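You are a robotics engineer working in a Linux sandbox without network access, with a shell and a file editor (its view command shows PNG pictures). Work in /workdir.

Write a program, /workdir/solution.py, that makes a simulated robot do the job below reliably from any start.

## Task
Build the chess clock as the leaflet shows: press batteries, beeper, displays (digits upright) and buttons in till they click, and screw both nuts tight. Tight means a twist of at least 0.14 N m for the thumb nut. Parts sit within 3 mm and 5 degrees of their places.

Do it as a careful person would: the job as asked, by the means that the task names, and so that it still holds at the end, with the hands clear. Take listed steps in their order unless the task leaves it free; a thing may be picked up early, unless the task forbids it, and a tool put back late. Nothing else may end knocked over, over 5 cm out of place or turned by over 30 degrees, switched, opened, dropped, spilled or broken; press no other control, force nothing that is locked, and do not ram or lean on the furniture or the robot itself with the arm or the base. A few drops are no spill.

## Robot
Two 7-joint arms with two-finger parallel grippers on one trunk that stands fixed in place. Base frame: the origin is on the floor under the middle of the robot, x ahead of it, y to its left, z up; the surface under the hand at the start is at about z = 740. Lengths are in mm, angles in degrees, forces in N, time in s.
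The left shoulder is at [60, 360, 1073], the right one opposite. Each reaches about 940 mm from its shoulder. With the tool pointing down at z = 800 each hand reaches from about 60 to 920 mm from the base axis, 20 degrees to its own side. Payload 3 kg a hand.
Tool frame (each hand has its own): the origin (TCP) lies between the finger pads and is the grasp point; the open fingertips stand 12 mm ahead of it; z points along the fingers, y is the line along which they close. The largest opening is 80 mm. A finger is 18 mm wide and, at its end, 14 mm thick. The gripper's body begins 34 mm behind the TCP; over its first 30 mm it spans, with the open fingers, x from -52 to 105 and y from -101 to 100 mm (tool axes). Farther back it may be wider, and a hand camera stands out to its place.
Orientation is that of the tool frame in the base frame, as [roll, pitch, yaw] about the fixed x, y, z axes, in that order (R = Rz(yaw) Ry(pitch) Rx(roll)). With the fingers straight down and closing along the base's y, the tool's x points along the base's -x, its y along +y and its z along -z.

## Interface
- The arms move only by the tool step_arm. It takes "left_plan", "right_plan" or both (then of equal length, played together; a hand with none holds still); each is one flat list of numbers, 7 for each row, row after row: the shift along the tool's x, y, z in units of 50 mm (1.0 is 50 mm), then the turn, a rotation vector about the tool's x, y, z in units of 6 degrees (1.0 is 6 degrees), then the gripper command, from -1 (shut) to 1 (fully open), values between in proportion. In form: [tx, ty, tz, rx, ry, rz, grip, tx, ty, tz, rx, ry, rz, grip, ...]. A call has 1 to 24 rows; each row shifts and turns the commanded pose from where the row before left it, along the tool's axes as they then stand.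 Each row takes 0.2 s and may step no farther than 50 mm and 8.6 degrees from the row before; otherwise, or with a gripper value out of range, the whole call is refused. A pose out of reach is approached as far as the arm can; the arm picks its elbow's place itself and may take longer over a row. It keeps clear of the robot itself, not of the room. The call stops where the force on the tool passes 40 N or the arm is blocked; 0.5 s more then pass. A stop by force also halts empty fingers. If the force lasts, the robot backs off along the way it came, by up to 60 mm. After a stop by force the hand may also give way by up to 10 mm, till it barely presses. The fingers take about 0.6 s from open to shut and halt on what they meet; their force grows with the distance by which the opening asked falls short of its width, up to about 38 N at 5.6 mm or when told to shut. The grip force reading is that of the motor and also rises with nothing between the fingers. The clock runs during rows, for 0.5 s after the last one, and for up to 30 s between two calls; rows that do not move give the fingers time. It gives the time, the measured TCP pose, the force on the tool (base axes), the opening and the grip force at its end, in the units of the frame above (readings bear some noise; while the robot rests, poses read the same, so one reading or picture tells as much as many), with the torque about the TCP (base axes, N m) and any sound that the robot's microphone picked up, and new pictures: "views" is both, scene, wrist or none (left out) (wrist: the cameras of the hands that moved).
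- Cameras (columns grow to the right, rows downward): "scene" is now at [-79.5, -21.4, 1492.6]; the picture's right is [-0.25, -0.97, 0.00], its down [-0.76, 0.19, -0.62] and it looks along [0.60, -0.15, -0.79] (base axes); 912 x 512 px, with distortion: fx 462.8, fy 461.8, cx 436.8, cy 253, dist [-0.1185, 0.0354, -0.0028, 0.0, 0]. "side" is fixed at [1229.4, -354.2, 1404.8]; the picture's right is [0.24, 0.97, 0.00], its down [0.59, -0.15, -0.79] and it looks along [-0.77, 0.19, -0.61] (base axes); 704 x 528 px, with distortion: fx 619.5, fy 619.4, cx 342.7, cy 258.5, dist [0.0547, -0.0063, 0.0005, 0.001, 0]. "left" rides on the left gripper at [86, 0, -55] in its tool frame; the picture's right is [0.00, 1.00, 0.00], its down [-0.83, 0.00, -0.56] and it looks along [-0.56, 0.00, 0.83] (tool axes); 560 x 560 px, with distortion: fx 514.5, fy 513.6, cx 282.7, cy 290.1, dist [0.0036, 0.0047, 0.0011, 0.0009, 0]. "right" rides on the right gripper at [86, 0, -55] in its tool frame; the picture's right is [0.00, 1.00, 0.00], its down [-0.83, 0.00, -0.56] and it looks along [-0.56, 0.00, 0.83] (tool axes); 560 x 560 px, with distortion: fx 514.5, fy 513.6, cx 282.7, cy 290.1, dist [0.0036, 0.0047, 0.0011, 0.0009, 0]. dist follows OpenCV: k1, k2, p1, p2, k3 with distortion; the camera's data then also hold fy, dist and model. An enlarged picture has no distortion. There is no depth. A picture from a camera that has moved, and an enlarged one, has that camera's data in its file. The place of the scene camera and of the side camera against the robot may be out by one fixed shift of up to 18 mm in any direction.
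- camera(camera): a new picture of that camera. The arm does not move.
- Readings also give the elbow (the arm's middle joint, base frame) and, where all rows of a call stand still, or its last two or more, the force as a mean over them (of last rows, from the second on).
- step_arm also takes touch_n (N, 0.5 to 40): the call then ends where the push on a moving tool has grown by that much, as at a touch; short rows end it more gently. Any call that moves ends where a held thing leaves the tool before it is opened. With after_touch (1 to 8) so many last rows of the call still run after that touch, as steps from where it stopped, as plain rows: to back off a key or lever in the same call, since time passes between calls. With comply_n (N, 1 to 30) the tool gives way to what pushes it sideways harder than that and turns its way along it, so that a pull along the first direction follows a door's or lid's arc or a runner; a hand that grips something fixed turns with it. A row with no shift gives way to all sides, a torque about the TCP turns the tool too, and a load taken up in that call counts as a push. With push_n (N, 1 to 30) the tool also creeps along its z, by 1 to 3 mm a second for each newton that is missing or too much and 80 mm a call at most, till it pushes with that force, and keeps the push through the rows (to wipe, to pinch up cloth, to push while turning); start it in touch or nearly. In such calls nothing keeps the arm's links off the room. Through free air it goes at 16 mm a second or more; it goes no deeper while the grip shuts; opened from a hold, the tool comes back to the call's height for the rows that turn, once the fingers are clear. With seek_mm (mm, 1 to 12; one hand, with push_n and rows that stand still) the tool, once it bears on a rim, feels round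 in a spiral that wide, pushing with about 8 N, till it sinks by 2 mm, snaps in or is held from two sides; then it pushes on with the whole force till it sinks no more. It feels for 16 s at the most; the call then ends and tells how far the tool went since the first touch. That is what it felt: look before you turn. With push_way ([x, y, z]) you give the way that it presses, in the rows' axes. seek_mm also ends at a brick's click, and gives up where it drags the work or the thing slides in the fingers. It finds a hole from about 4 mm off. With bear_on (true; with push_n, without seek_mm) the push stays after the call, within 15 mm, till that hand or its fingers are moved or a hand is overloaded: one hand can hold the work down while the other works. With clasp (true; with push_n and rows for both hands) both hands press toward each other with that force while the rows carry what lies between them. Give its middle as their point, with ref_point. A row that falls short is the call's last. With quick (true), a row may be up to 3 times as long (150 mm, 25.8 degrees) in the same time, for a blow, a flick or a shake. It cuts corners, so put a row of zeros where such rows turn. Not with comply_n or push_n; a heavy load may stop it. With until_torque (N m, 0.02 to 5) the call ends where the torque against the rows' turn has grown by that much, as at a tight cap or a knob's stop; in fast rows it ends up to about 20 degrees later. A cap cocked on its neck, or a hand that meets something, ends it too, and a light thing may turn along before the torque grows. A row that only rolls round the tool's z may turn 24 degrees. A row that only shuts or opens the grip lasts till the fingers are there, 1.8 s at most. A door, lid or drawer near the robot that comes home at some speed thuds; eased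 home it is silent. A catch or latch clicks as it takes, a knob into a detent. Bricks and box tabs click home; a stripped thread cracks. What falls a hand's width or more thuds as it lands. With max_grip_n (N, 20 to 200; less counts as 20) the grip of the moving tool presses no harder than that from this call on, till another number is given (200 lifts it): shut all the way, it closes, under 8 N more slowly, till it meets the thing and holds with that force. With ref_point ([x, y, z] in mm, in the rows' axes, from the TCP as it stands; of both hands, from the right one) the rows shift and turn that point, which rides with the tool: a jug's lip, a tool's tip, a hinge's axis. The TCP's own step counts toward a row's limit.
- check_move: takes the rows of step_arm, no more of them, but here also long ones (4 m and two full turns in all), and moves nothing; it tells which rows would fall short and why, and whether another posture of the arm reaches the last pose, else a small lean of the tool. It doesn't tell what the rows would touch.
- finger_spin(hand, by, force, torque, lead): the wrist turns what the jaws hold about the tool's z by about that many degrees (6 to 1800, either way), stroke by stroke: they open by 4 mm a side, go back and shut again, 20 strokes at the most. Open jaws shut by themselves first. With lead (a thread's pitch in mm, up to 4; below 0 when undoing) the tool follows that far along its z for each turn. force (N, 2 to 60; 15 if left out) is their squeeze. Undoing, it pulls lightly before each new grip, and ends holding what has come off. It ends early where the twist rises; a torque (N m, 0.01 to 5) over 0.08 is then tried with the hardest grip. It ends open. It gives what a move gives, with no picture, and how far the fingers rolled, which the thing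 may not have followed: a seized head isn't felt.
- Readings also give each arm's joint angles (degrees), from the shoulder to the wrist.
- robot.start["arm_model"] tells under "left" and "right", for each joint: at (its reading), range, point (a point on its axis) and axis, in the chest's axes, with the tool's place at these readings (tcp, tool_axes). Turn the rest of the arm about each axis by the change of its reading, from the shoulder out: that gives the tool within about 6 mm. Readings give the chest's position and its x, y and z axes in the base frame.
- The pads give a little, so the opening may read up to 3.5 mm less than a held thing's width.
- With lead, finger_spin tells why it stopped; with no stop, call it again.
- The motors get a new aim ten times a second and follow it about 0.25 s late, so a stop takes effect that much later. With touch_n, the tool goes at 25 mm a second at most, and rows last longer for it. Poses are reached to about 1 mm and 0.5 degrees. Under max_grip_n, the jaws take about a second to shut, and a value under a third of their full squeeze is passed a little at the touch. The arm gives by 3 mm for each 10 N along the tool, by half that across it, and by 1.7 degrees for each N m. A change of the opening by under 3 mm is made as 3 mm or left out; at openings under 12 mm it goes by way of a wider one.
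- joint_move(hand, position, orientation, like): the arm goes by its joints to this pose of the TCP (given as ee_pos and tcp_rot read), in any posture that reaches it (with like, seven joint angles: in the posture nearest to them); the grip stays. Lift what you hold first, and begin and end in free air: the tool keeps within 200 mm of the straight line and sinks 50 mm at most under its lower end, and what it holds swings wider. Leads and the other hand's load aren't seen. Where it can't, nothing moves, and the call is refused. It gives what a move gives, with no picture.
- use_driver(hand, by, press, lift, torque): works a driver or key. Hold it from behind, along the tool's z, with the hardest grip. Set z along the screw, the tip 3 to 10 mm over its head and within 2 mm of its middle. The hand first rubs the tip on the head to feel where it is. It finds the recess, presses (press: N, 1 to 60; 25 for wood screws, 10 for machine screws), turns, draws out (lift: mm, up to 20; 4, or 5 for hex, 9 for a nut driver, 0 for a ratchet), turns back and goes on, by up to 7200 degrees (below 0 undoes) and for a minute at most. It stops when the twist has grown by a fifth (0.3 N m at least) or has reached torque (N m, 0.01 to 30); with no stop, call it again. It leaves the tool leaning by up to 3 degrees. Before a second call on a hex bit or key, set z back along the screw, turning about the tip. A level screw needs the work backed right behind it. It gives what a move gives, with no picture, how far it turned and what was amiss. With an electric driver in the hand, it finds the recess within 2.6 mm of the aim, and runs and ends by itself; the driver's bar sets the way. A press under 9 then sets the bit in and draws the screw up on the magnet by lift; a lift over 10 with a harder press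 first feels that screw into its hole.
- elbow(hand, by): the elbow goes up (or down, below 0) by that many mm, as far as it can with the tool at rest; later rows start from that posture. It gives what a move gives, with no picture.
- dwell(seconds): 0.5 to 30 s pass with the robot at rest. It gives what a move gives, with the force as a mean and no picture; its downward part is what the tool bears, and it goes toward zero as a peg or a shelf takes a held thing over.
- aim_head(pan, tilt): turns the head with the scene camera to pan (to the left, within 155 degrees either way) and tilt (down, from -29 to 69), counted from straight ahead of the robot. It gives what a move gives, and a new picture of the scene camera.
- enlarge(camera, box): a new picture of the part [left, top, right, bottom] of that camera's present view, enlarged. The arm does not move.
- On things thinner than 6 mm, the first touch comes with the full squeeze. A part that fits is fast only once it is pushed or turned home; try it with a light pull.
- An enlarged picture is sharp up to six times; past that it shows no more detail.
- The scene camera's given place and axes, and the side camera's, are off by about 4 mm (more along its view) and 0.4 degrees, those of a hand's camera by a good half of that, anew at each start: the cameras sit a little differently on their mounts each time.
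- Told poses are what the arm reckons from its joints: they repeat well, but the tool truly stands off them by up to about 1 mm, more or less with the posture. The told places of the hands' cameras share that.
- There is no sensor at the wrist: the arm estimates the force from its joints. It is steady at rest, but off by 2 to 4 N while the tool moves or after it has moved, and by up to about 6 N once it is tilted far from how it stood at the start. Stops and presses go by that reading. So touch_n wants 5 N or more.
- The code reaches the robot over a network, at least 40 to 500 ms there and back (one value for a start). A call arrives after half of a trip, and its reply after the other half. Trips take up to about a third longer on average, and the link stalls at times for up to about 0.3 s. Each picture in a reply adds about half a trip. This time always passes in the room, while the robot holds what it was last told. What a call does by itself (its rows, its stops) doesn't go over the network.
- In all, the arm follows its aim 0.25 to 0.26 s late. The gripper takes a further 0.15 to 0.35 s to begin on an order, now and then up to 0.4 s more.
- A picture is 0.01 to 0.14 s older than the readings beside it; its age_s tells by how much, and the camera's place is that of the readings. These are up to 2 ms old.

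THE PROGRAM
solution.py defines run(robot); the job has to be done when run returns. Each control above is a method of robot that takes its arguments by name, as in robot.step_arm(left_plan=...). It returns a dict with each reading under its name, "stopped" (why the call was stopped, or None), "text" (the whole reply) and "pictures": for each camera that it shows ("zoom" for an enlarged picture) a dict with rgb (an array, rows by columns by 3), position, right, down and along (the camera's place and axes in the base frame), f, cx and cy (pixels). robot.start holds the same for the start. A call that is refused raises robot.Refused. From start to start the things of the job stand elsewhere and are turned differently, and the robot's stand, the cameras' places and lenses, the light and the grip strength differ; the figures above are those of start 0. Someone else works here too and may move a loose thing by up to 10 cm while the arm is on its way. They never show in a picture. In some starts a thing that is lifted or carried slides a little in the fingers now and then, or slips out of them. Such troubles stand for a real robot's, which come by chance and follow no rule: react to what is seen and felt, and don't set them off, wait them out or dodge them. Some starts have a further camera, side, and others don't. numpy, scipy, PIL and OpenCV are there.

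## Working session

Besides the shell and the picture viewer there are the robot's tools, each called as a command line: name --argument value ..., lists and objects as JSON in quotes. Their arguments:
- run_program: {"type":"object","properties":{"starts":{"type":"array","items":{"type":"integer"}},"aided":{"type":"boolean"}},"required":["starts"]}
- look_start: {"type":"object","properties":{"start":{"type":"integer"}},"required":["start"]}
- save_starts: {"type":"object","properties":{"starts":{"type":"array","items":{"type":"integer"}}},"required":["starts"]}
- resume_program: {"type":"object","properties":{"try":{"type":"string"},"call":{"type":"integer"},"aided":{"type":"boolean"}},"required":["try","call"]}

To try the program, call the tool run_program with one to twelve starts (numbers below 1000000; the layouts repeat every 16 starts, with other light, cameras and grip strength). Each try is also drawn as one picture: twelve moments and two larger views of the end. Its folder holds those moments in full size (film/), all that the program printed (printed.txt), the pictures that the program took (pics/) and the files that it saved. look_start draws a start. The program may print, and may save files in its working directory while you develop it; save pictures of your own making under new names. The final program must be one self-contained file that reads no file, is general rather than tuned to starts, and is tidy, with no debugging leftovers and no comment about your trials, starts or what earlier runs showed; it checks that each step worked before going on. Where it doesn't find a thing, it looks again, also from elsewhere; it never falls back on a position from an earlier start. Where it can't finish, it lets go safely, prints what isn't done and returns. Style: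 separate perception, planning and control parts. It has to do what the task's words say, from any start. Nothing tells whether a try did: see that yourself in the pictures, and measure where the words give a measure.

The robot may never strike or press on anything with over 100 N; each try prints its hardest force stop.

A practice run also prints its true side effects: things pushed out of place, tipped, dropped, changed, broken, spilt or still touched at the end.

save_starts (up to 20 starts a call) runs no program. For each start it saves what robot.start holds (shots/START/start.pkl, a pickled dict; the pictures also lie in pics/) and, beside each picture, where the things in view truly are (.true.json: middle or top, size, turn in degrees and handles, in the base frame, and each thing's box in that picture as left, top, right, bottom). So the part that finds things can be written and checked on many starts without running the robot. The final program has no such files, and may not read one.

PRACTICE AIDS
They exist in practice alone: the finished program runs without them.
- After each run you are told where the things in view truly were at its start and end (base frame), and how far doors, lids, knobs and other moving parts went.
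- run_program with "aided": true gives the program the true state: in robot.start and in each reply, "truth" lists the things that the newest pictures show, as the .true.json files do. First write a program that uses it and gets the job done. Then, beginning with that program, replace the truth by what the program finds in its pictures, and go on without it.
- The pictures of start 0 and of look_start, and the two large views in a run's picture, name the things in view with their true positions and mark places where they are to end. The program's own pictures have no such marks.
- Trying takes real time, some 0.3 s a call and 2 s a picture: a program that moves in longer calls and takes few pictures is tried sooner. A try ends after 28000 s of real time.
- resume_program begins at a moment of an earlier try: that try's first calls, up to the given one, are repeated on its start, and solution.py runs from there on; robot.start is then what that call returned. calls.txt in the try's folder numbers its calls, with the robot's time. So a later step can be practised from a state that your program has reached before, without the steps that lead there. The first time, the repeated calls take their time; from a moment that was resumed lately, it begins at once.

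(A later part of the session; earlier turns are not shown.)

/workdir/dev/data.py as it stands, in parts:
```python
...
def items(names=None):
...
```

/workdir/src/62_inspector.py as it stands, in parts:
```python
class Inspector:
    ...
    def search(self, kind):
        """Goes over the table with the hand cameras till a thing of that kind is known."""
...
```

View /workdir/runs/031_start9/film.png

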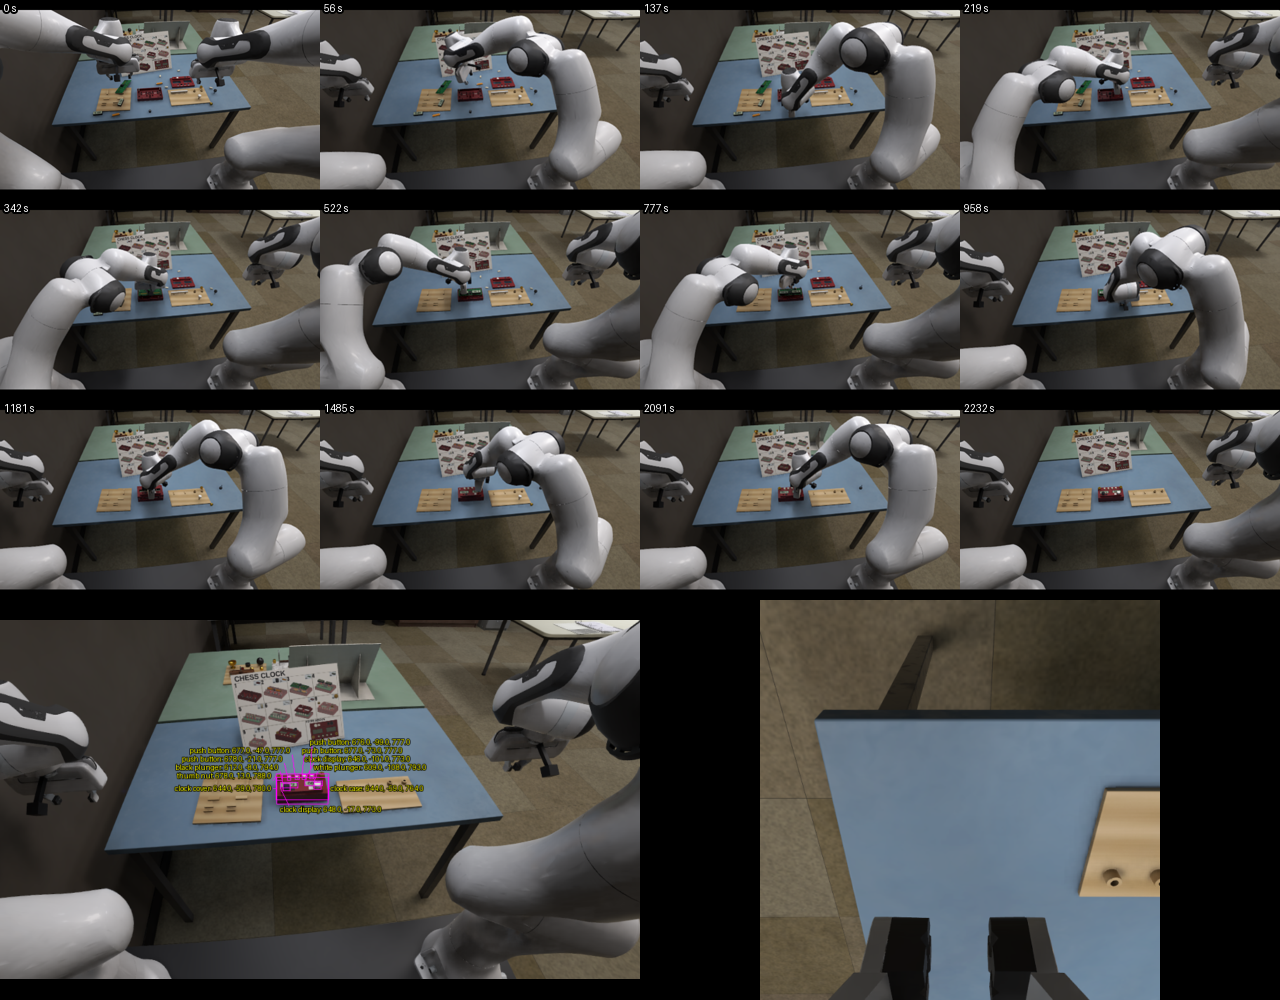

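```bash
cd /workdir && cat > dev/feel.py <<'E'
import re,sys,glob,collections,numpy as np
rows=collections.defaultdict(list)
for f in sorted(sum((glob.glob(f'/workdir/runs/{r}_*/notes.txt') for r in sys.argv[1:]),[])):
    cur=None
    for l in open(f):
        m=re.search(r'== (.*)',l)
        if m: slot=re.sub(r'left |right |white |black | \d','',m[1])
        if ' frame ' in l: cur=dict(t=[],snap=None,last=None,pend=False); rows[slot].append(cur)
        if 'snap' in l and cur: cur['pend']=True
        m=re.search(r'feel (\d+) (\w+) \[(.*?)\]',l)
        if m and cur is not None:
            v=[float(x) for x in m[3].split(',')]
            if m[1]=='6': cur['t'].append(v)
            if cur['pend'] and not cur['snap']: cur['snap']=int(m[1])
for k,R in rows.items():
    n=[len(r['t']) for r in R]; z=np.array([r['t'][-1][2] for r in R if r['t']]); miss=sorted(round(t[2],1) for r in R for t in r['t'][:-1])
    print(k,'n',len(R),'tries',dict(collections.Counter(n)),'entry z %.1f..%.1f med %.1f'%(z.min(),z.max(),np.median(z)),'miss z',miss[:3],miss[-1:],'snap',dict(collections.Counter(r['snap'] for r in R)))
E
python3 dev/feel.py 031; awk '/== left display/,/\[39[0-9]\]  SB/' runs/031_start3/notes.txt | tail -9| cut -c1-130; awk '/== right display/,/does not click/' runs/031_start9/notes.txt | tail -16 | cut -c1-130
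```

```text
beeper n 6 tries {1: 2, 2: 2, 5: 1, 4: 1} entry z 0.6..2.1 med 1.1 miss z [2.6, 3.2, 3.3] [4.0] snap {20: 6}
battery n 12 tries {1: 7, 2: 3, 3: 2} entry z 3.6..6.0 med 5.2 miss z [11.6, 11.9, 12.5] [12.9] snap {12: 12}
board n 6 tries {1: 6} entry z -1.8..1.0 med 0.2 miss z [] [] snap {None: 6}
display n 14 tries {4: 1, 1: 11, 7: 1, 2: 1} entry z 0.4..1.7 med 1.4 miss z [1.8, 2.1, 2.1] [2.6] snap {12: 1, 20: 6, 30: 4, None: 3}
button n 24 tries {1: 18, 2: 3, 3: 3} entry z -0.5..1.7 med 0.3 miss z [4.3, 4.5, 4.5] [5.6] snap {6: 14, 12: 10}
rocker bar n 6 tries {1: 2, 8: 1, 2: 1, 5: 1, 4: 1} entry z -1.1..0.7 med -0.5 miss z [3.7, 4.2, 4.7] [9.8] snap {None: 6}
cover n 6 tries {1: 5, 3: 1} entry z -0.8..0.2 med -0.2 miss z [9.8, 10.0] [10.0] snap {None: 6}
nut n 12 tries {1: 11, 2: 1} entry z 3.9..5.2 med 4.5 miss z [6.6] [6.6] snap {None: 12}
plunger n 12 tries {1: 11, 6: 1} entry z -1.2..0.5 med -0.6 miss z [20.0, 20.1, 20.2] [20.3] snap {None: 12}
[1049]  held black plunger [-0.3, 0.1, 0.6, -0.1, 0.1, 0.0] sup0.74 
[1050]  clock [-0.3, -0.2, -0.1, -0.0] sup [0.58]
[1052]  held black plunger [-0.3, -0.0, 0.6, 0.0, 0.1, -0.0] sup0.73 
[1053]  clock [0.0, 0.1, 0.1, -0.0] sup [0.56, 0.43]
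[1053]  frame [-0.0, 0.0, -0.0, 0.0, 0.1, -0.0]
[1057]   feel 6 True [0.1, 0.2, -0.3] F [-1.0, -0.2, 0.7] w 20.5
[1065]  clock [0.1, -0.1, 0.4, 0.2] sup [0.54, 0.48]
[1065]  seat black plunger [0.1, -0.0, 0.0, -0.5, -0.2, -0.0] sup0.47 
The chess clock is built.
[939]  grip right black plunger 7.2 at [-0.1, 0.0, -1.9] err [0.1, -0.4, -0.1, 0.0, -0.1, -0.1]
[940]  handover
[944]  held black plunger [-0.3, 0.0, -0.1, -0.1, 0.0, 0.0] sup0.91 
[952]  across [0.4, -2.8, 1.3, -0.2, -0.0, -0.2] sup0.61
[957]  grip left black plunger 20.6 at [-0.5, 0.0, 38.2] err [0.5, -0.2, -0.2, 0.3, 0.1, -0.0]
[962]  swing [-77.9, -23.1, 42.7, 139.6, 17.9, 59.1, -47.0] [-31.3, -17.0, -1.7, 140.3, -0.6, 56.6, -32.5]
[967]  held black plunger [0.5, 0.2, -0.6, -0.3, 0.2, 0.0] sup0.82 
[968]  clock [-0.4, -1.1, -0.5, -0.4] sup [0.67]
[970]  held black plunger [0.4, 0.2, -0.6, -0.3, 0.2, 0.0] sup0.84 
[971]  clock [-0.0, -0.0, -0.1, 0.0] sup [0.66, 0.44]
[971]  frame [0.1, -0.1, -0.4, 0.0, 0.0, 0.2]
[975]   feel 6 True [0.5, -0.4, -0.8] F [-3.5, 1.2, 2.8] w 20.6
[983]  clock [-0.1, -0.3, 0.1, -0.0] sup [0.6, 0.6]
[983]  seat black plunger [0.5, -0.0, 0.6, 0.5, -0.1, 0.0] sup0.60 
[985]  swing [16.1, -31.2, -35.0, 147.2, -19.8, 60.8, -4.8] [-19.8, -25.3, -0.8, 147.8, -0.4, 57.5, -20.4]
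The chess clock is built.
```

```bash
cd /workdir && cat > dev/n.sh <<'E'
#!/bin/bash
# n.sh RUN START a b [width]
awk -v a=$3 -v b=$4 -F'[][]' '/^\[/{if($2>=a&&$2<=b)print}' /workdir/runs/$1_start$2/notes.txt | cut -c1-${5:-120}
E
chmod +x dev/n.sh; dev/n.sh 031 3 368 430; echo; dev/n.sh 031 9 250 325
```

```text
[371]  held display [0.6, 0.1, 2.4, 0.0, 3.8, 0.2] sup0.79 SLID
[372]  clock [0.1, -0.1, 0.0, -0.1] sup [0.77]
[374]  held display [1.0, -0.0, 1.1, -0.0, 3.4, -0.0] sup0.84 SLID
[375]  clock [-0.2, -0.1, -0.3, 0.1] sup [0.76, 0.56]
[375]  frame [0.2, 0.0, 0.3, -0.1, 0.0, -0.1]
[379]   feel 6 True [-0.4, 0.6, 0.8] F [1.0, 0.0, 1.0] w 22.9
[380]   feel 12 True [-0.1, 0.7, 0.7] F [0.5, 0.8, 2.3] w 22.9
[381]   feel 20 True [-0.0, 0.7, 0.6] F [-0.4, -0.4, 4.7] w 22.9
[382]   feel 30 True [0.2, 1.2, 0.0] F [1.6, 0.2, 5.3] w 22.9
[390]  clock [0.3, -0.5, -0.4, -0.1] sup [0.61, 0.48]
[390]  seat left display [0.6, -0.2, 2.0, -0.2, 0.5, 0.2] sup0.72 BAD
[390]  SB the left display does not sit in its place
[400]  survey unseen []
[400] == left display
[400]  pick display left 8 [609.1, 39.8, 773.8]
[407]  measured display [610.1, 40.1, 773.7] tilt1.5 d [0.2, 0.9, 0.7] sup [0.69, 0.79]
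[410]  close [-0.5, 0.1, -0.1, -0.0, -0.1, -0.4] sup0.74
[415]  grip left display 22.9 at [3.0, 0.0, 21.4] err [-0.1, 0.6, -0.1, 0.2, -0.0, 0.3]
[419]  held display [-0.2, 0.2, 0.3, -0.1, -0.3, -0.1] sup0.70 
[420]  clock [0.4, 0.2, -0.3, -0.2] sup [0.58]
[422]  held display [-0.1, -0.0, 0.3, -0.1, -0.3, -0.2] sup0.69 
[423]  clock [-0.7, -0.3, -0.4, 0.0] sup [0.52, 0.46]
[423]  frame [0.7, 0.2, 0.3, -0.1, 0.0, 0.0]
[427]   feel 6 True [0.8, 0.3, 1.2] F [0.5, 0.3, 1.6] w 22.9
[428]   feel 12 True [1.0, 0.2, 1.1] F [0.1, 0.5, 1.5] w 22.9
[429]    ! step_arm snap stopped in row 10 (left hand): the force on the tool changed by as much as was asked; the comma
[429]   feel 20 True [0.8, 0.1, -0.0] F [-0.3, 2.5, 1.5] w 22.9

[250]  grip left display 22.8 at [5.5, 0.0, 27.0] err [-0.3, -0.4, -0.1, 0.3, 0.1, 0.1]
[255]  held display [-0.9, -0.2, 0.4, 0.0, -0.2, -0.1] sup0.72 
[256]  clock [-0.7, -2.6, 1.0, -0.4] sup [0.67]
[258]  held display [-0.9, 0.2, 0.4, 0.1, -0.1, -0.1] sup0.71 
[259]  clock [0.2, 0.6, -0.3, -0.1] sup [0.63, 0.43]
[259]  frame [-0.1, -0.6, 0.2, -0.1, -0.0, -0.0]
[263]   feel 6 True [-0.5, -0.3, 0.7] F [-2.3, 1.1, 1.3] w 22.8
[264]   feel 12 True [-0.8, -0.5, 0.7] F [-2.2, 1.5, 3.5] w 22.8
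[265]   feel 20 True [-1.3, -0.3, 0.7] F [-1.8, 0.7, 5.9] w 22.8
[266]   feel 30 True [-1.4, -0.8, 0.5] F [-1.6, 0.6, 6.2] w 22.8
[274]  clock [0.4, -0.8, -0.0, 0.1] sup [0.54, 0.52]
[274]  seat right display [0.3, -0.1, 1.3, 0.0, 0.2, 0.0] sup0.73 
[277]  clock [-0.1, 1.0, -0.5, -0.1] sup [0.66]
[284]  SB the right display does not click
[294]  survey unseen []
[294] == right display
[294]  pick display right 9 [650.8, -14.6, 772.3]
[301]  measured display [649.3, -14.3, 774.2] tilt1.7 d [0.1, -1.7, 4.6] sup [0.66, 0.57]
[304]  close [0.1, -0.2, 0.0, 0.0, 0.0, -0.0] sup0.70
[309]  grip right display 22.8 at [-2.6, 0.0, 22.0] err [-0.3, -0.5, -0.7, -0.1, 0.0, 0.2]
[313]  held display [0.0, -0.1, 0.1, -0.1, -0.1, 0.0] sup0.75 
[314]  clock [0.1, 0.2, 0.1, 0.1] sup [0.62]
[316]  held display [-0.2, 0.1, 0.4, -0.0, -0.1, -0.1] sup0.73 
[317]  clock [-0.1, -0.0, 0.1, -0.1] sup [0.63, 0.56]
[317]  frame [0.0, -0.0, -0.0, -0.0, 0.0, 0.0]
[321]   feel 6 True [0.4, -0.5, 0.4] F [-0.7, -0.8, 1.4] w 22.8
[322]   feel 12 True [0.8, -0.4, 0.3] F [-1.2, -1.2, 3.0] w 22.8
[323]    ! step_arm snap stopped in row 12 (right hand): the force on the tool changed by as much as was asked; the comm
[323]   feel 20 True [0.6, -0.1, -1.5] F [0.6, -0.6, 1.4] w 22.8
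[325] == button 1
[325]  pick button right 8 [713.8, -183.6, 746.5]
```

```bash
cd /workdir && for s in 0 1 3 7 8 9; do echo "-- $s"; awk '/== (beeper|rocker)/{on=1;print $3} /== (left batt|cover)/{on=0} on&&/grip /{printf "%s ",$3} on&&/held/{h=$0;sub(/.*\[/,"[",h)} on&&/frame/{print h} on&&/feel 6/{printf "%s%s%s ",$5,$6,$7} on&&/seat/{print $0}' runs/031_start$s/notes.txt | tr '\n' ' ' | cut -c1-420; echo; done
```

```text
-- 0
beeper right [-0.2, 0.1, -0.0, -0.0, -0.0, -0.0] sup0.78  [0.0,0.3,0.9] rocker right [0.6, -0.0, -0.4, -0.0, 0.5, 0.1] sup0.90  [0.1,-0.2,-0.6] [711]  seat rocker bar [0.2, 0.4, -0.2, 1.0, 0.1, 0.3] sup0.80  

-- 1
beeper left [0.0, 0.3, 0.2, 0.0, -0.1, 0.0] sup0.80  [-0.3,0.2,3.7] [0.6,-0.0,1.6] rocker right [0.8, 0.2, 0.2, 0.0, 3.4, -0.0] sup0.90 SLID [-0.6,-0.2,6.8] [0.6,-0.1,6.3] [-0.2,-0.0,6.7] [0.2,0.8,9.8] [-0.2,-0.3,6.8] [0.7,0.6,9.6] [-0.4,-0.9,6.7] [1.3,-1.5,0.7] [565]  seat rocker bar [-0.6, -0.0, -0.2, -0.1, -0.3, -0.2] sup0.76  

-- 3
beeper right [0.0, 0.0, 0.2, -0.0, 0.2, 0.0] sup0.74  [0.3,-0.3,4.0] [0.6,-0.1,2.1] rocker right [0.1, 0.0, -0.1, 0.0, 0.0, -0.0] sup0.94  [0.4,-0.3,3.7] [1.1,0.0,-0.4] [714]  seat rocker bar [0.4, -0.2, 0.5, -0.6, -1.8, 0.1] sup0.71  

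-- 7
beeper left [-0.0, 0.1, 0.0, 0.0, 0.0, 0.0] sup0.58  [0.1,0.1,0.7] rocker right [0.1, -0.0, -0.0, 0.0, 0.1, 0.0] sup0.92  [-0.0,0.2,-0.5] [788]  seat rocker bar [0.8, 0.3, -0.0, 1.1, -0.9, 0.1] sup0.78  

-- 8
beeper left [0.2, -0.2, 0.3, -0.0, -0.0, -0.0] sup0.64  [0.5,0.4,3.7] [0.2,0.3,3.3] [-1.0,0.1,3.4] [-0.1,0.5,3.8] [-0.2,-0.0,1.4] rocker right [0.7, -0.1, -0.3, -0.0, 0.9, -0.0] sup0.91  [-0.2,-0.2,4.2] [-0.0,0.7,7.8] [-0.8,0.1,4.7] [0.1,0.5,7.8] [0.4,-1.2,-1.1] [729]  seat rocker bar [0.4, -0.0, -0.7, 1.1, -0.2, -0.1] sup0.83  

-- 9
beeper right [-0.4, -0.1, -0.1, -0.0, 0.0, -0.0] sup0.83  [0.4,-0.2,2.6] [1.1,0.0,3.3] [-0.7,0.3,3.2] [0.3,0.1,0.6] rocker right [0.5, -0.1, -0.2, -0.0, 0.8, -0.0] sup0.94  [0.6,-0.9,8.6] [1.1,-0.8,8.7] [-0.4,-0.3,8.6] [0.1,0.3,-0.3] [626]  seat rocker bar [-0.1, 0.9, -0.2, 1.0, -0.3, 0.1] sup0.82  
```

```bash
cd /workdir && dev/n.sh 031 7 365 400 150; echo; dev/n.sh 031 7 560 680 | grep -v "measured\|close\|swing"; echo; dev/n.sh 031 8 575 600;echo; dev/n.sh 031 9 900 935; echo; dev/n.sh 031 3 840 960 | grep -v "clock\|held"
```

```text
[368]  grip left display 22.8 at [2.9, 0.0, 21.9] err [0.0, 0.1, -0.7, -0.1, -0.1, -0.4]
[372]  held display [-0.9, 0.1, 0.0, -0.1, -0.4, -0.2] sup0.72 
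[373]  clock [0.5, -0.5, -0.7, -0.0] sup [0.54]
[375]  held display [-0.9, 0.1, 0.0, -0.1, -0.4, -0.2] sup0.73 
[376]  clock [-0.4, 0.5, 0.1, -0.2] sup [0.48, 0.5]
[376]  frame [0.3, 0.3, 0.4, -0.0, 0.1, 0.2]
[380]   feel 6 True [0.2, 0.3, 1.5] F [-1.4, -0.3, -1.0] w 22.8
[381]   feel 12 True [0.1, 0.3, 1.2] F [-1.0, -0.3, -0.9] w 22.8
[382]   feel 20 True [0.0, 0.4, 1.6] F [-2.6, 1.0, 0.0] w 22.8
[383]    ! step_arm snap stopped in row 14 (left hand): the force on the tool passed its limit at 40 N (the readings are from after the
[383]  SB the left arm was stopped: stopped in row 14 (left hand): the force on the tool passed its limit at 40 N (the readings are from after the sto
[385] == button 1
[385]  pick button right 6 [819.1, -48.4, 751.0]
[394]  measured button [824.5, -48.3, 746.6] tilt90.0 d [-0.2, 0.4, 0.1] sup [0.9, 0.92]
[397]  close [-0.1, -0.4, 0.1, 0.0, -0.0, -0.1] sup0.91

[567]  SB there is no room for the fingers round the button
[577]  survey unseen []
[577] == button 4
[577]  pick button right 43 [572.4, 5.9, 746.5]
[589]  SB there is no room for the fingers round the button
[599]  survey unseen []
[599] == button 4
[599]  pick button right 37 [565.1, -1.1, 746.5]
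[607]  SB there is no room for the fingers round the button
[618]  survey unseen []
[618] == button 4
[618]  SEARCH button
[621]  discovered button [565.8, -1.2, 746.5] 90
[621]  pick button left 49 [565.8, -1.2, 746.5]
[635]  SB there is no room for the fingers round the button
[645]  survey unseen []
[645] == button 4
[645]  pick button left 24 [555.0, 2.9, 746.5]
[660]  grip left button 21.3 at [0.3, 11.0, 10.2] err [-0.3, 0.2, -0.2, -0.2, -0.2, 0.3]
[664]  held button [0.4, -0.1, -0.3, 0.1, 0.0, -0.0] sup0.98 
[668]  DOWN button left at [550.   10.  746.5], turned 90.0, tilted 90.0
[668]  pick button right 19 [550.0, 21.0, 746.5]

[575] == button 4
[575]  pick button left 26 [650.2, -18.5, 753.8]
[582]  measured button [651.1, -20.0, 755.0] tilt90.0 d [0.4, 0.2, 1.5] sup [0.89, 0.88]
[585]  close [-0.0, 0.7, 0.1, -0.0, 0.0, -0.0] sup0.93
[590]  SB the left fingers met something

[903]   feel 6 True [0.3, 0.1, -0.1] F [0.0, -0.5, 1.3] w 20.6
[911]  clock [-0.2, -0.1, -0.0, -0.0] sup [0.56, 0.58]
[911]  seat white plunger [0.3, -0.1, -0.8, 0.0, 0.4, 0.0] sup0.75 
[911] == black plunger
[911]  pick black plunger right 2 [616.5, -515.7, 758.5]
[914]  SB the black plunger is not where it was
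[924]  survey unseen []
[924] == black plunger
[924]  pick black plunger right 2 [671.2, -585.9, 758.5]
[931]  measured black plunger [668.2, -584.4, 758.6] tilt180.0 d [-0.1, 0.1, 0.1] sup [0.78, 0.85]
[934]  close [0.1, 0.3, -0.0, -0.0, -0.1, 0.0] sup0.85

[843]  grip right nut 18.6 at [0.2, 0.0, 17.7] err [-0.2, -0.1, 0.8, 0.1, -0.0, -0.1]
[851]  frame [0.0, 0.0, 0.0, 0.0, 0.0, 0.0]
[855]   feel 6 True [0.4, -0.3, 5.2] F [-2.1, -3.1, 3.7] w 18.6
[856] [580.3, -75.7, 802.2]     ['fingers rolled: 1080.0', 'strokes: 7']
[864]  seat right nut [-0.5, -0.9, 2.5, -0.4, -0.2, -0.0] sup0.61 
[872] [579.8, -77.9, 800.6]     ['fingers rolled: 1080.0', 'strokes: 7']
[881] [577.6, -76.5, 803.0]     ['fingers rolled: 351.0', 'strokes: 8']
[890]    ! finger_spin  the twist at the wrist rose to the torque asked for
[890] [579.0, -77.3, 802.2]     ['fingers rolled: 40.0', 'strokes: 2', 'stopped: the twist at the wrist rose to the torq
[913]  SB the right nut does not get tight
[923]  survey unseen []
[931]    ! finger_spin  the twist at the wrist rose to the torque asked for
[931] [579.7, -77.0, 802.9]     ['fingers rolled: 256.0', 'strokes: 6', 'stopped: the twist at the wrist rose to the tor
[954]  SB the right nut does not get tight
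```

```bash
cd /workdir && wc -l src/*.py && cat src/66_fitter.py
```

```text
    17 src/00_head.py
   105 src/10_geometry.py
   187 src/20_shape.py
   189 src/25_parts.py
    46 src/26_kinds.py
    34 src/27_slots.py
    76 src/28_palette.py
   251 src/30_view.py
   175 src/32_search.py
    39 src/34_calibrate.py
   258 src/36_world.py
    90 src/50_kin.py
    86 src/52_grasps.py
   296 src/54_planner.py
   233 src/60_control.py
   159 src/62_inspector.py
   119 src/64_handler.py
   113 src/66_fitter.py
   125 src/70_job.py
  2598 total
class Fitter:
    """Puts the part that a hand holds into its place in the clock."""

    AROUND = [(0, 0), (1, 0), (-1, 0), (0, 1), (0, -1), (1, 1), (-1, -1), (1, -1), (-1, 1)]
    ALONG = [(0, 0), (1, 0), (-1, 0), (2, 0), (-2, 0), (3, 0), (-3, 0)]
    PITCH = 0.8                             # of the nuts' thread
    TWISTS = (0.35, 0.28)                   # N m; well over the 0.14 asked for, as the reading is noisy

    def __init__(self, crew, inspector, handler):
        self.crew, self.inspector, self.handler, self.world = crew, inspector, handler, crew.world
        self.clicked = set()

    def placement(self, arm, slot):
        placement = self.crew.planner().placement(arm, arm.load, slot)
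        if placement is None:
            raise Setback(f"the {slot.name} cannot be put in as it is held")
        return placement.pose

    def align(self, arm, slot):
        """Brings the load over its slot; returns its place and the case's frame."""
        clock = self.world.clock
        place = self.placement(arm, slot)
        lookout = self.crew.planner().clock_lookout(arm, arm.load.tool_for(clock.pose @ place), clock.pose(place.p))
        if lookout is None:
            raise Setback("there is no room to look at the clock")
        self.crew.travel(arm, lookout)
        self.inspector.check_load(arm)
        views = self.inspector.find_clock(arm)
        tool = arm.load.tool_for(clock.pose @ place)
        arm.move(tool.lifted(90), tool.lifted(slot.entry + 20))
        self.inspector.check_load(arm)
        return place, self.world.guided_frame(self.inspector.find_clock(arm, views), slot.base)

    def lower(self, arm, slot, tool, frame):
        """Lets the load down into its guides, trying a little to each side where it meets their rims."""
        arm.glide(tool.lifted(slot.entry + 2.5), -Z_AXIS)
        for x, y in self.ALONG if slot.kind is BATTERY else self.AROUND:
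            if x or y:
                beside = tool.shifted(0.7 * frame.R @ [x, y, 0])
                arm.move(arm.aim.lifted(5), beside.lifted(arm.height_over(tool) + 5), beside.lifted(arm.height_over(tool) + 2), shift=1.5)
            arm.feel(-(arm.height_over(tool) + 3.5) * Z_AXIS, 6, 1.2)
            if arm.height_over(tool) < slot.catch:
                return
        raise Setback(f"the {slot.name} does not go in")

    def press(self, arm, slot, forces):
        """Presses harder and harder till the part clicks."""
        for force in forces:
            if not self.crew.link.clicks:
                with contextlib.suppress(Setback):
                    arm.feel(-(slot.catch + 2 + force / 2) * Z_AXIS, force, 1.0)
        if self.crew.link.clicks:
            self.clicked.add(slot)

    def spin(self, arm):
        """Gives the nut between the fingers three turns and leaves it; tells whether it has come down."""
        stopped = arm.command("finger_spin", None, hand=arm.name, by=1080, force=15, torque=0.2, lead=self.PITCH)
        arm.load, arm.opening = None, max(arm.width, 28)
        arm.move(arm.aim.lifted(25), shift=6)
        return arm.expect(stopped, "twist")

    def insert(self, arm, slot):
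        """Puts the load in and lets go of it."""
        place, frame = self.align(arm, slot)
        self.crew.link.clicks = 0
        self.lower(arm, slot, arm.load.tool_for(frame @ place), frame)
        self.world.seat(slot, place)
        if slot.kind is NUT:
            self.spin(arm)
            return
        if slot.kind in CLICKING:
            self.press(arm, slot, (12, 20, 30))
        self.handler.release(arm)

    def reach_for(self, slot, height, opening):
        """Brings a hand to a height over a seated part's top, by a new picture; returns its arm."""
        clock, point = self.world.clock, slot.top + height * Z_AXIS
        arm = self.crew.bring_over(clock.pose(point), opening, 50)
        self.inspector.find_clock(arm)
        self.handler.reach_in(arm, Pose(clock.pose(point), arm.aim.R), 15)
        return arm

    def settle(self, slot):
        """Makes sure that a part sits in its place, and presses it home if it has not clicked yet."""
        if slot not in self.clicked and not self.inspector.check_seat(slot):
            self.world.seat(slot, None)
            raise Setback(f"the {slot.name} does not sit in its place")
        if slot.kind in CLICKING and slot not in self.clicked:
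            arm = self.reach_for(slot, FINGERTIP + slot.catch + 1, 0)
            self.crew.link.clicks = 0
            self.press(arm, slot, (15, 22))
            arm.move(arm.pose.lifted(25), shift=6)
            if slot not in self.clicked:
                self.world.seat(slot, None)
                raise Setback(f"the {slot.name} does not click")

    def tighten(self, slot):
        """Screws a nut down and gives it a last twist, bearing on it so that the clock does not turn."""
        if not any(self.spin(self.reach_for(slot, 6.8, 30)) for _ in range(6)):
            raise Setback(f"the {slot.name} does not come down")
        for torque in self.TWISTS:
            arm = self.reach_for(slot, 4.3, 30)
            arm.set_opening(0)
            gripped = arm.width > 16
            rows = [arm.aim @ flat_pose([0, 0, 0], angle) for angle in range(3, 31, 3)]
            stopped = arm.play(rows, until_torque=torque, push_n=12) if gripped else ""
            arm.aim = arm.pose
            self.handler.release(arm, 11)
            if arm.expect(stopped, "torque"):
                return
        raise Setback(f"the {slot.name} does not get tight")
```

```bash
cd /workdir && cat src/70_job.py src/27_slots.py
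```

```text
# ======================================================================================
# The job
# ======================================================================================


class Job:
    """The leaflet's steps in their order, each tried again after a setback."""

    ATTEMPTS = 8

    def __init__(self, robot):
        self.crew = Crew(Link(robot))
        self.world = self.crew.world
        self.inspector = Inspector(self.crew)
        self.handler = Handler(self.crew, self.inspector)
        self.fitter = Fitter(self.crew, self.inspector, self.handler)

    def steps(self):
        """The name and action of each step, and whether the later ones depend on it."""
        yield "find the parts", self.inspector.begin, True
        yield "bring the case within reach", self.bring_case_near, True
        yield "check the hands' cameras", self.calibrate_hands, True
        for slot in SLOTS:
            yield f"put the {slot.name} in", functools.partial(self.install, slot), True
            if slot.kind is NUT:
                yield f"tighten the {slot.name}", functools.partial(self.fitter.tighten, slot), False

    def calibrate_hands(self):
        for arm in self.crew.arms:
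            if not arm.calibrated:
                self.inspector.calibrate_hand(arm)

    def clear_away(self, things, pose):
        """Takes things to where they are not in the way of the case at that pose."""
        for thing in things:
            self.handler.put_aside(self.handler.pick_up([thing]), [pose(CASE.shape.corners * 1.3)])

    def bring_case_near(self):
        if self.crew.planner().slots_in_reach():
            return
        clock, sites = self.world.clock, FloorPlan(self.world, self.crew.arms).site()
        if not sites:
            raise Setback("there is no room for the case nearer by")
        self.clear_away(self.world.parts_within(sites[0], 15), sites[0])
        self.handler.set_down(self.handler.pick_up([clock]), sites)
        self.inspector.survey()
        if not self.crew.planner().slots_in_reach():
            raise Setback("the case is still too far off")

    def candidates(self, kind):
        """The things of a kind to choose from; those that keep failing are searched for anew."""
        world = self.world
        if all(len(world.mishaps_at(thing)) > 1 for thing in world.of_kind(kind)):
            world.things = world.others(*world.of_kind(kind))
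            self.inspector.search(kind)
        strays = world.parts_within(world.clock.pose, -3)
        self.clear_away([thing for thing in strays if thing.kind is not kind], world.clock.pose)
        return [thing for thing in strays if thing.kind is kind] or world.of_kind(kind)

    def fetch(self, slot):
        """Gets a part into a hand that can put it into the slot; returns that arm."""
        for _ in range(4):
            arm = next((arm for arm in self.crew.arms if arm.load), None)
            arm = arm or self.handler.pick_up(self.candidates(slot.kind), slot)
            planner = self.crew.planner()
            if not planner.placement(arm, arm.load, slot) and planner.taking(arm.load):
                arm = self.handler.hand_over(arm)
            if planner.placement(arm, arm.load, slot):
                return arm
            self.handler.put_aside(arm)
        raise Setback(f"the {slot.name} cannot be brought to the clock")

    def install(self, slot):
        if slot not in self.world.seated:
            self.fitter.insert(self.fetch(slot), slot)
        self.fitter.settle(slot)

    def recover(self, kept=None):
        """Sees what the hands still hold; unless that is of the kept kind, puts it down and looks round."""
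        arms = self.crew.arms
        self.crew.link.call("dwell", seconds=1)
        for arm in arms:
            arm.aim = arm.pose
            if arm.load and arm.width < arm.load.width - 4:
                arm.load = None
        if all(arm.load for arm in arms):
            self.handler.release(arms[0], 8)
        for arm in arms:
            if arm.load and arm.load.kind is not kept:
                self.handler.put_aside(arm)
        if not any(arm.load for arm in arms):
            self.inspector.survey()

    def persist(self, action):
        """Tells whether the action has worked out in one of its attempts."""
        wanted = next((slot.kind for slot in SLOTS if slot not in self.world.seated), None)
        for attempt in range(self.ATTEMPTS):
            try:
                if attempt:
                    self.recover(wanted if attempt % 2 else None)
                action()
                return True
            except Setback as setback:
                print(f"Setback: {setback}.")
        return False

    def withdraw(self):
        """Puts down what the hands hold and takes them clear."""
        if any(arm.load for arm in self.crew.arms):
            self.recover()
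        self.crew.park(*self.crew.arms)

    def run(self):
        undone, going = [], True
        for name, action, needed in self.steps():
            if not (going and self.persist(action)):
                undone.append(name)
                going = going and not needed
        if not self.persist(self.withdraw):
            undone.append("take the hands clear")
        print("Not done: " + "; ".join(undone) + "." if undone else "The chess clock is built.")


def run(robot):
    Job(robot).run()
class Slot:
    """A part's place in the case's frame."""

    def __init__(self, name, kind, place, entry, catch, base, rot=None):
        self.name, self.kind, self.pose = name, kind, Pose(place, rot)
        self.entry = entry                  # how far above its place it first meets a guide
        self.catch = catch                  # lower than this, it has passed all the guides' rims
        self.base = base                    # the kind of part that bears those guides
        self.top = np.r_[place[:2], self.pose(kind.shape.corners)[:, 2].max()]

    @property
    def variants(self):
        """The poses in this place that come to the same."""
        upright = self.kind.round and self.pose.tilt < 1
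        step = 15 if upright else 180 if self.kind in (BATTERY, ROCKER) else 360
        return [Pose(self.pose.p, turn([0, 0, yaw]) @ self.pose.R) for yaw in range(0, 360, step)]


SIDES = (("left", -1), ("right", 1))
SLOTS = [
    Slot("beeper", BEEPER, [0, -14, 6], 4, 2.3, CASE),
    *(Slot(f"{name} battery", BATTERY, [side * 40, -14, 14.7], 13, 7.5, CASE, turn([0, 90, 0])) for name, side in SIDES),
    Slot("board", BOARD, [0, -14, 23], 26, 1.6, CASE),
    *(Slot(f"{name} display", DISPLAY, [side * 42, -2, 25], 3.5, 1.7, BOARD) for name, side in SIDES),
    *(Slot(f"button {number}", BUTTON, [x, -32, 25], 7, 4, BOARD) for number, x in enumerate((-39, -13, 13, 39), 1)),
    Slot("rocker bar", ROCKER, [0, 34, 29.8], 10, 2, CASE),
    Slot("cover", COVER, [0, 0, 26], 23, 2.3, CASE),
    *(Slot(f"{name} nut", NUT, [side * 73, -32, 41], 8, 6, CASE) for name, side in SIDES),
    Slot("white plunger", WHITE_PLUNGER, [-50, 34, 35], 19, 4, COVER),
    Slot("black plunger", BLACK_PLUNGER, [50, 34, 35], 19, 4, COVER),
]
CLICKING = (BEEPER, BATTERY, DISPLAY, BUTTON)
```

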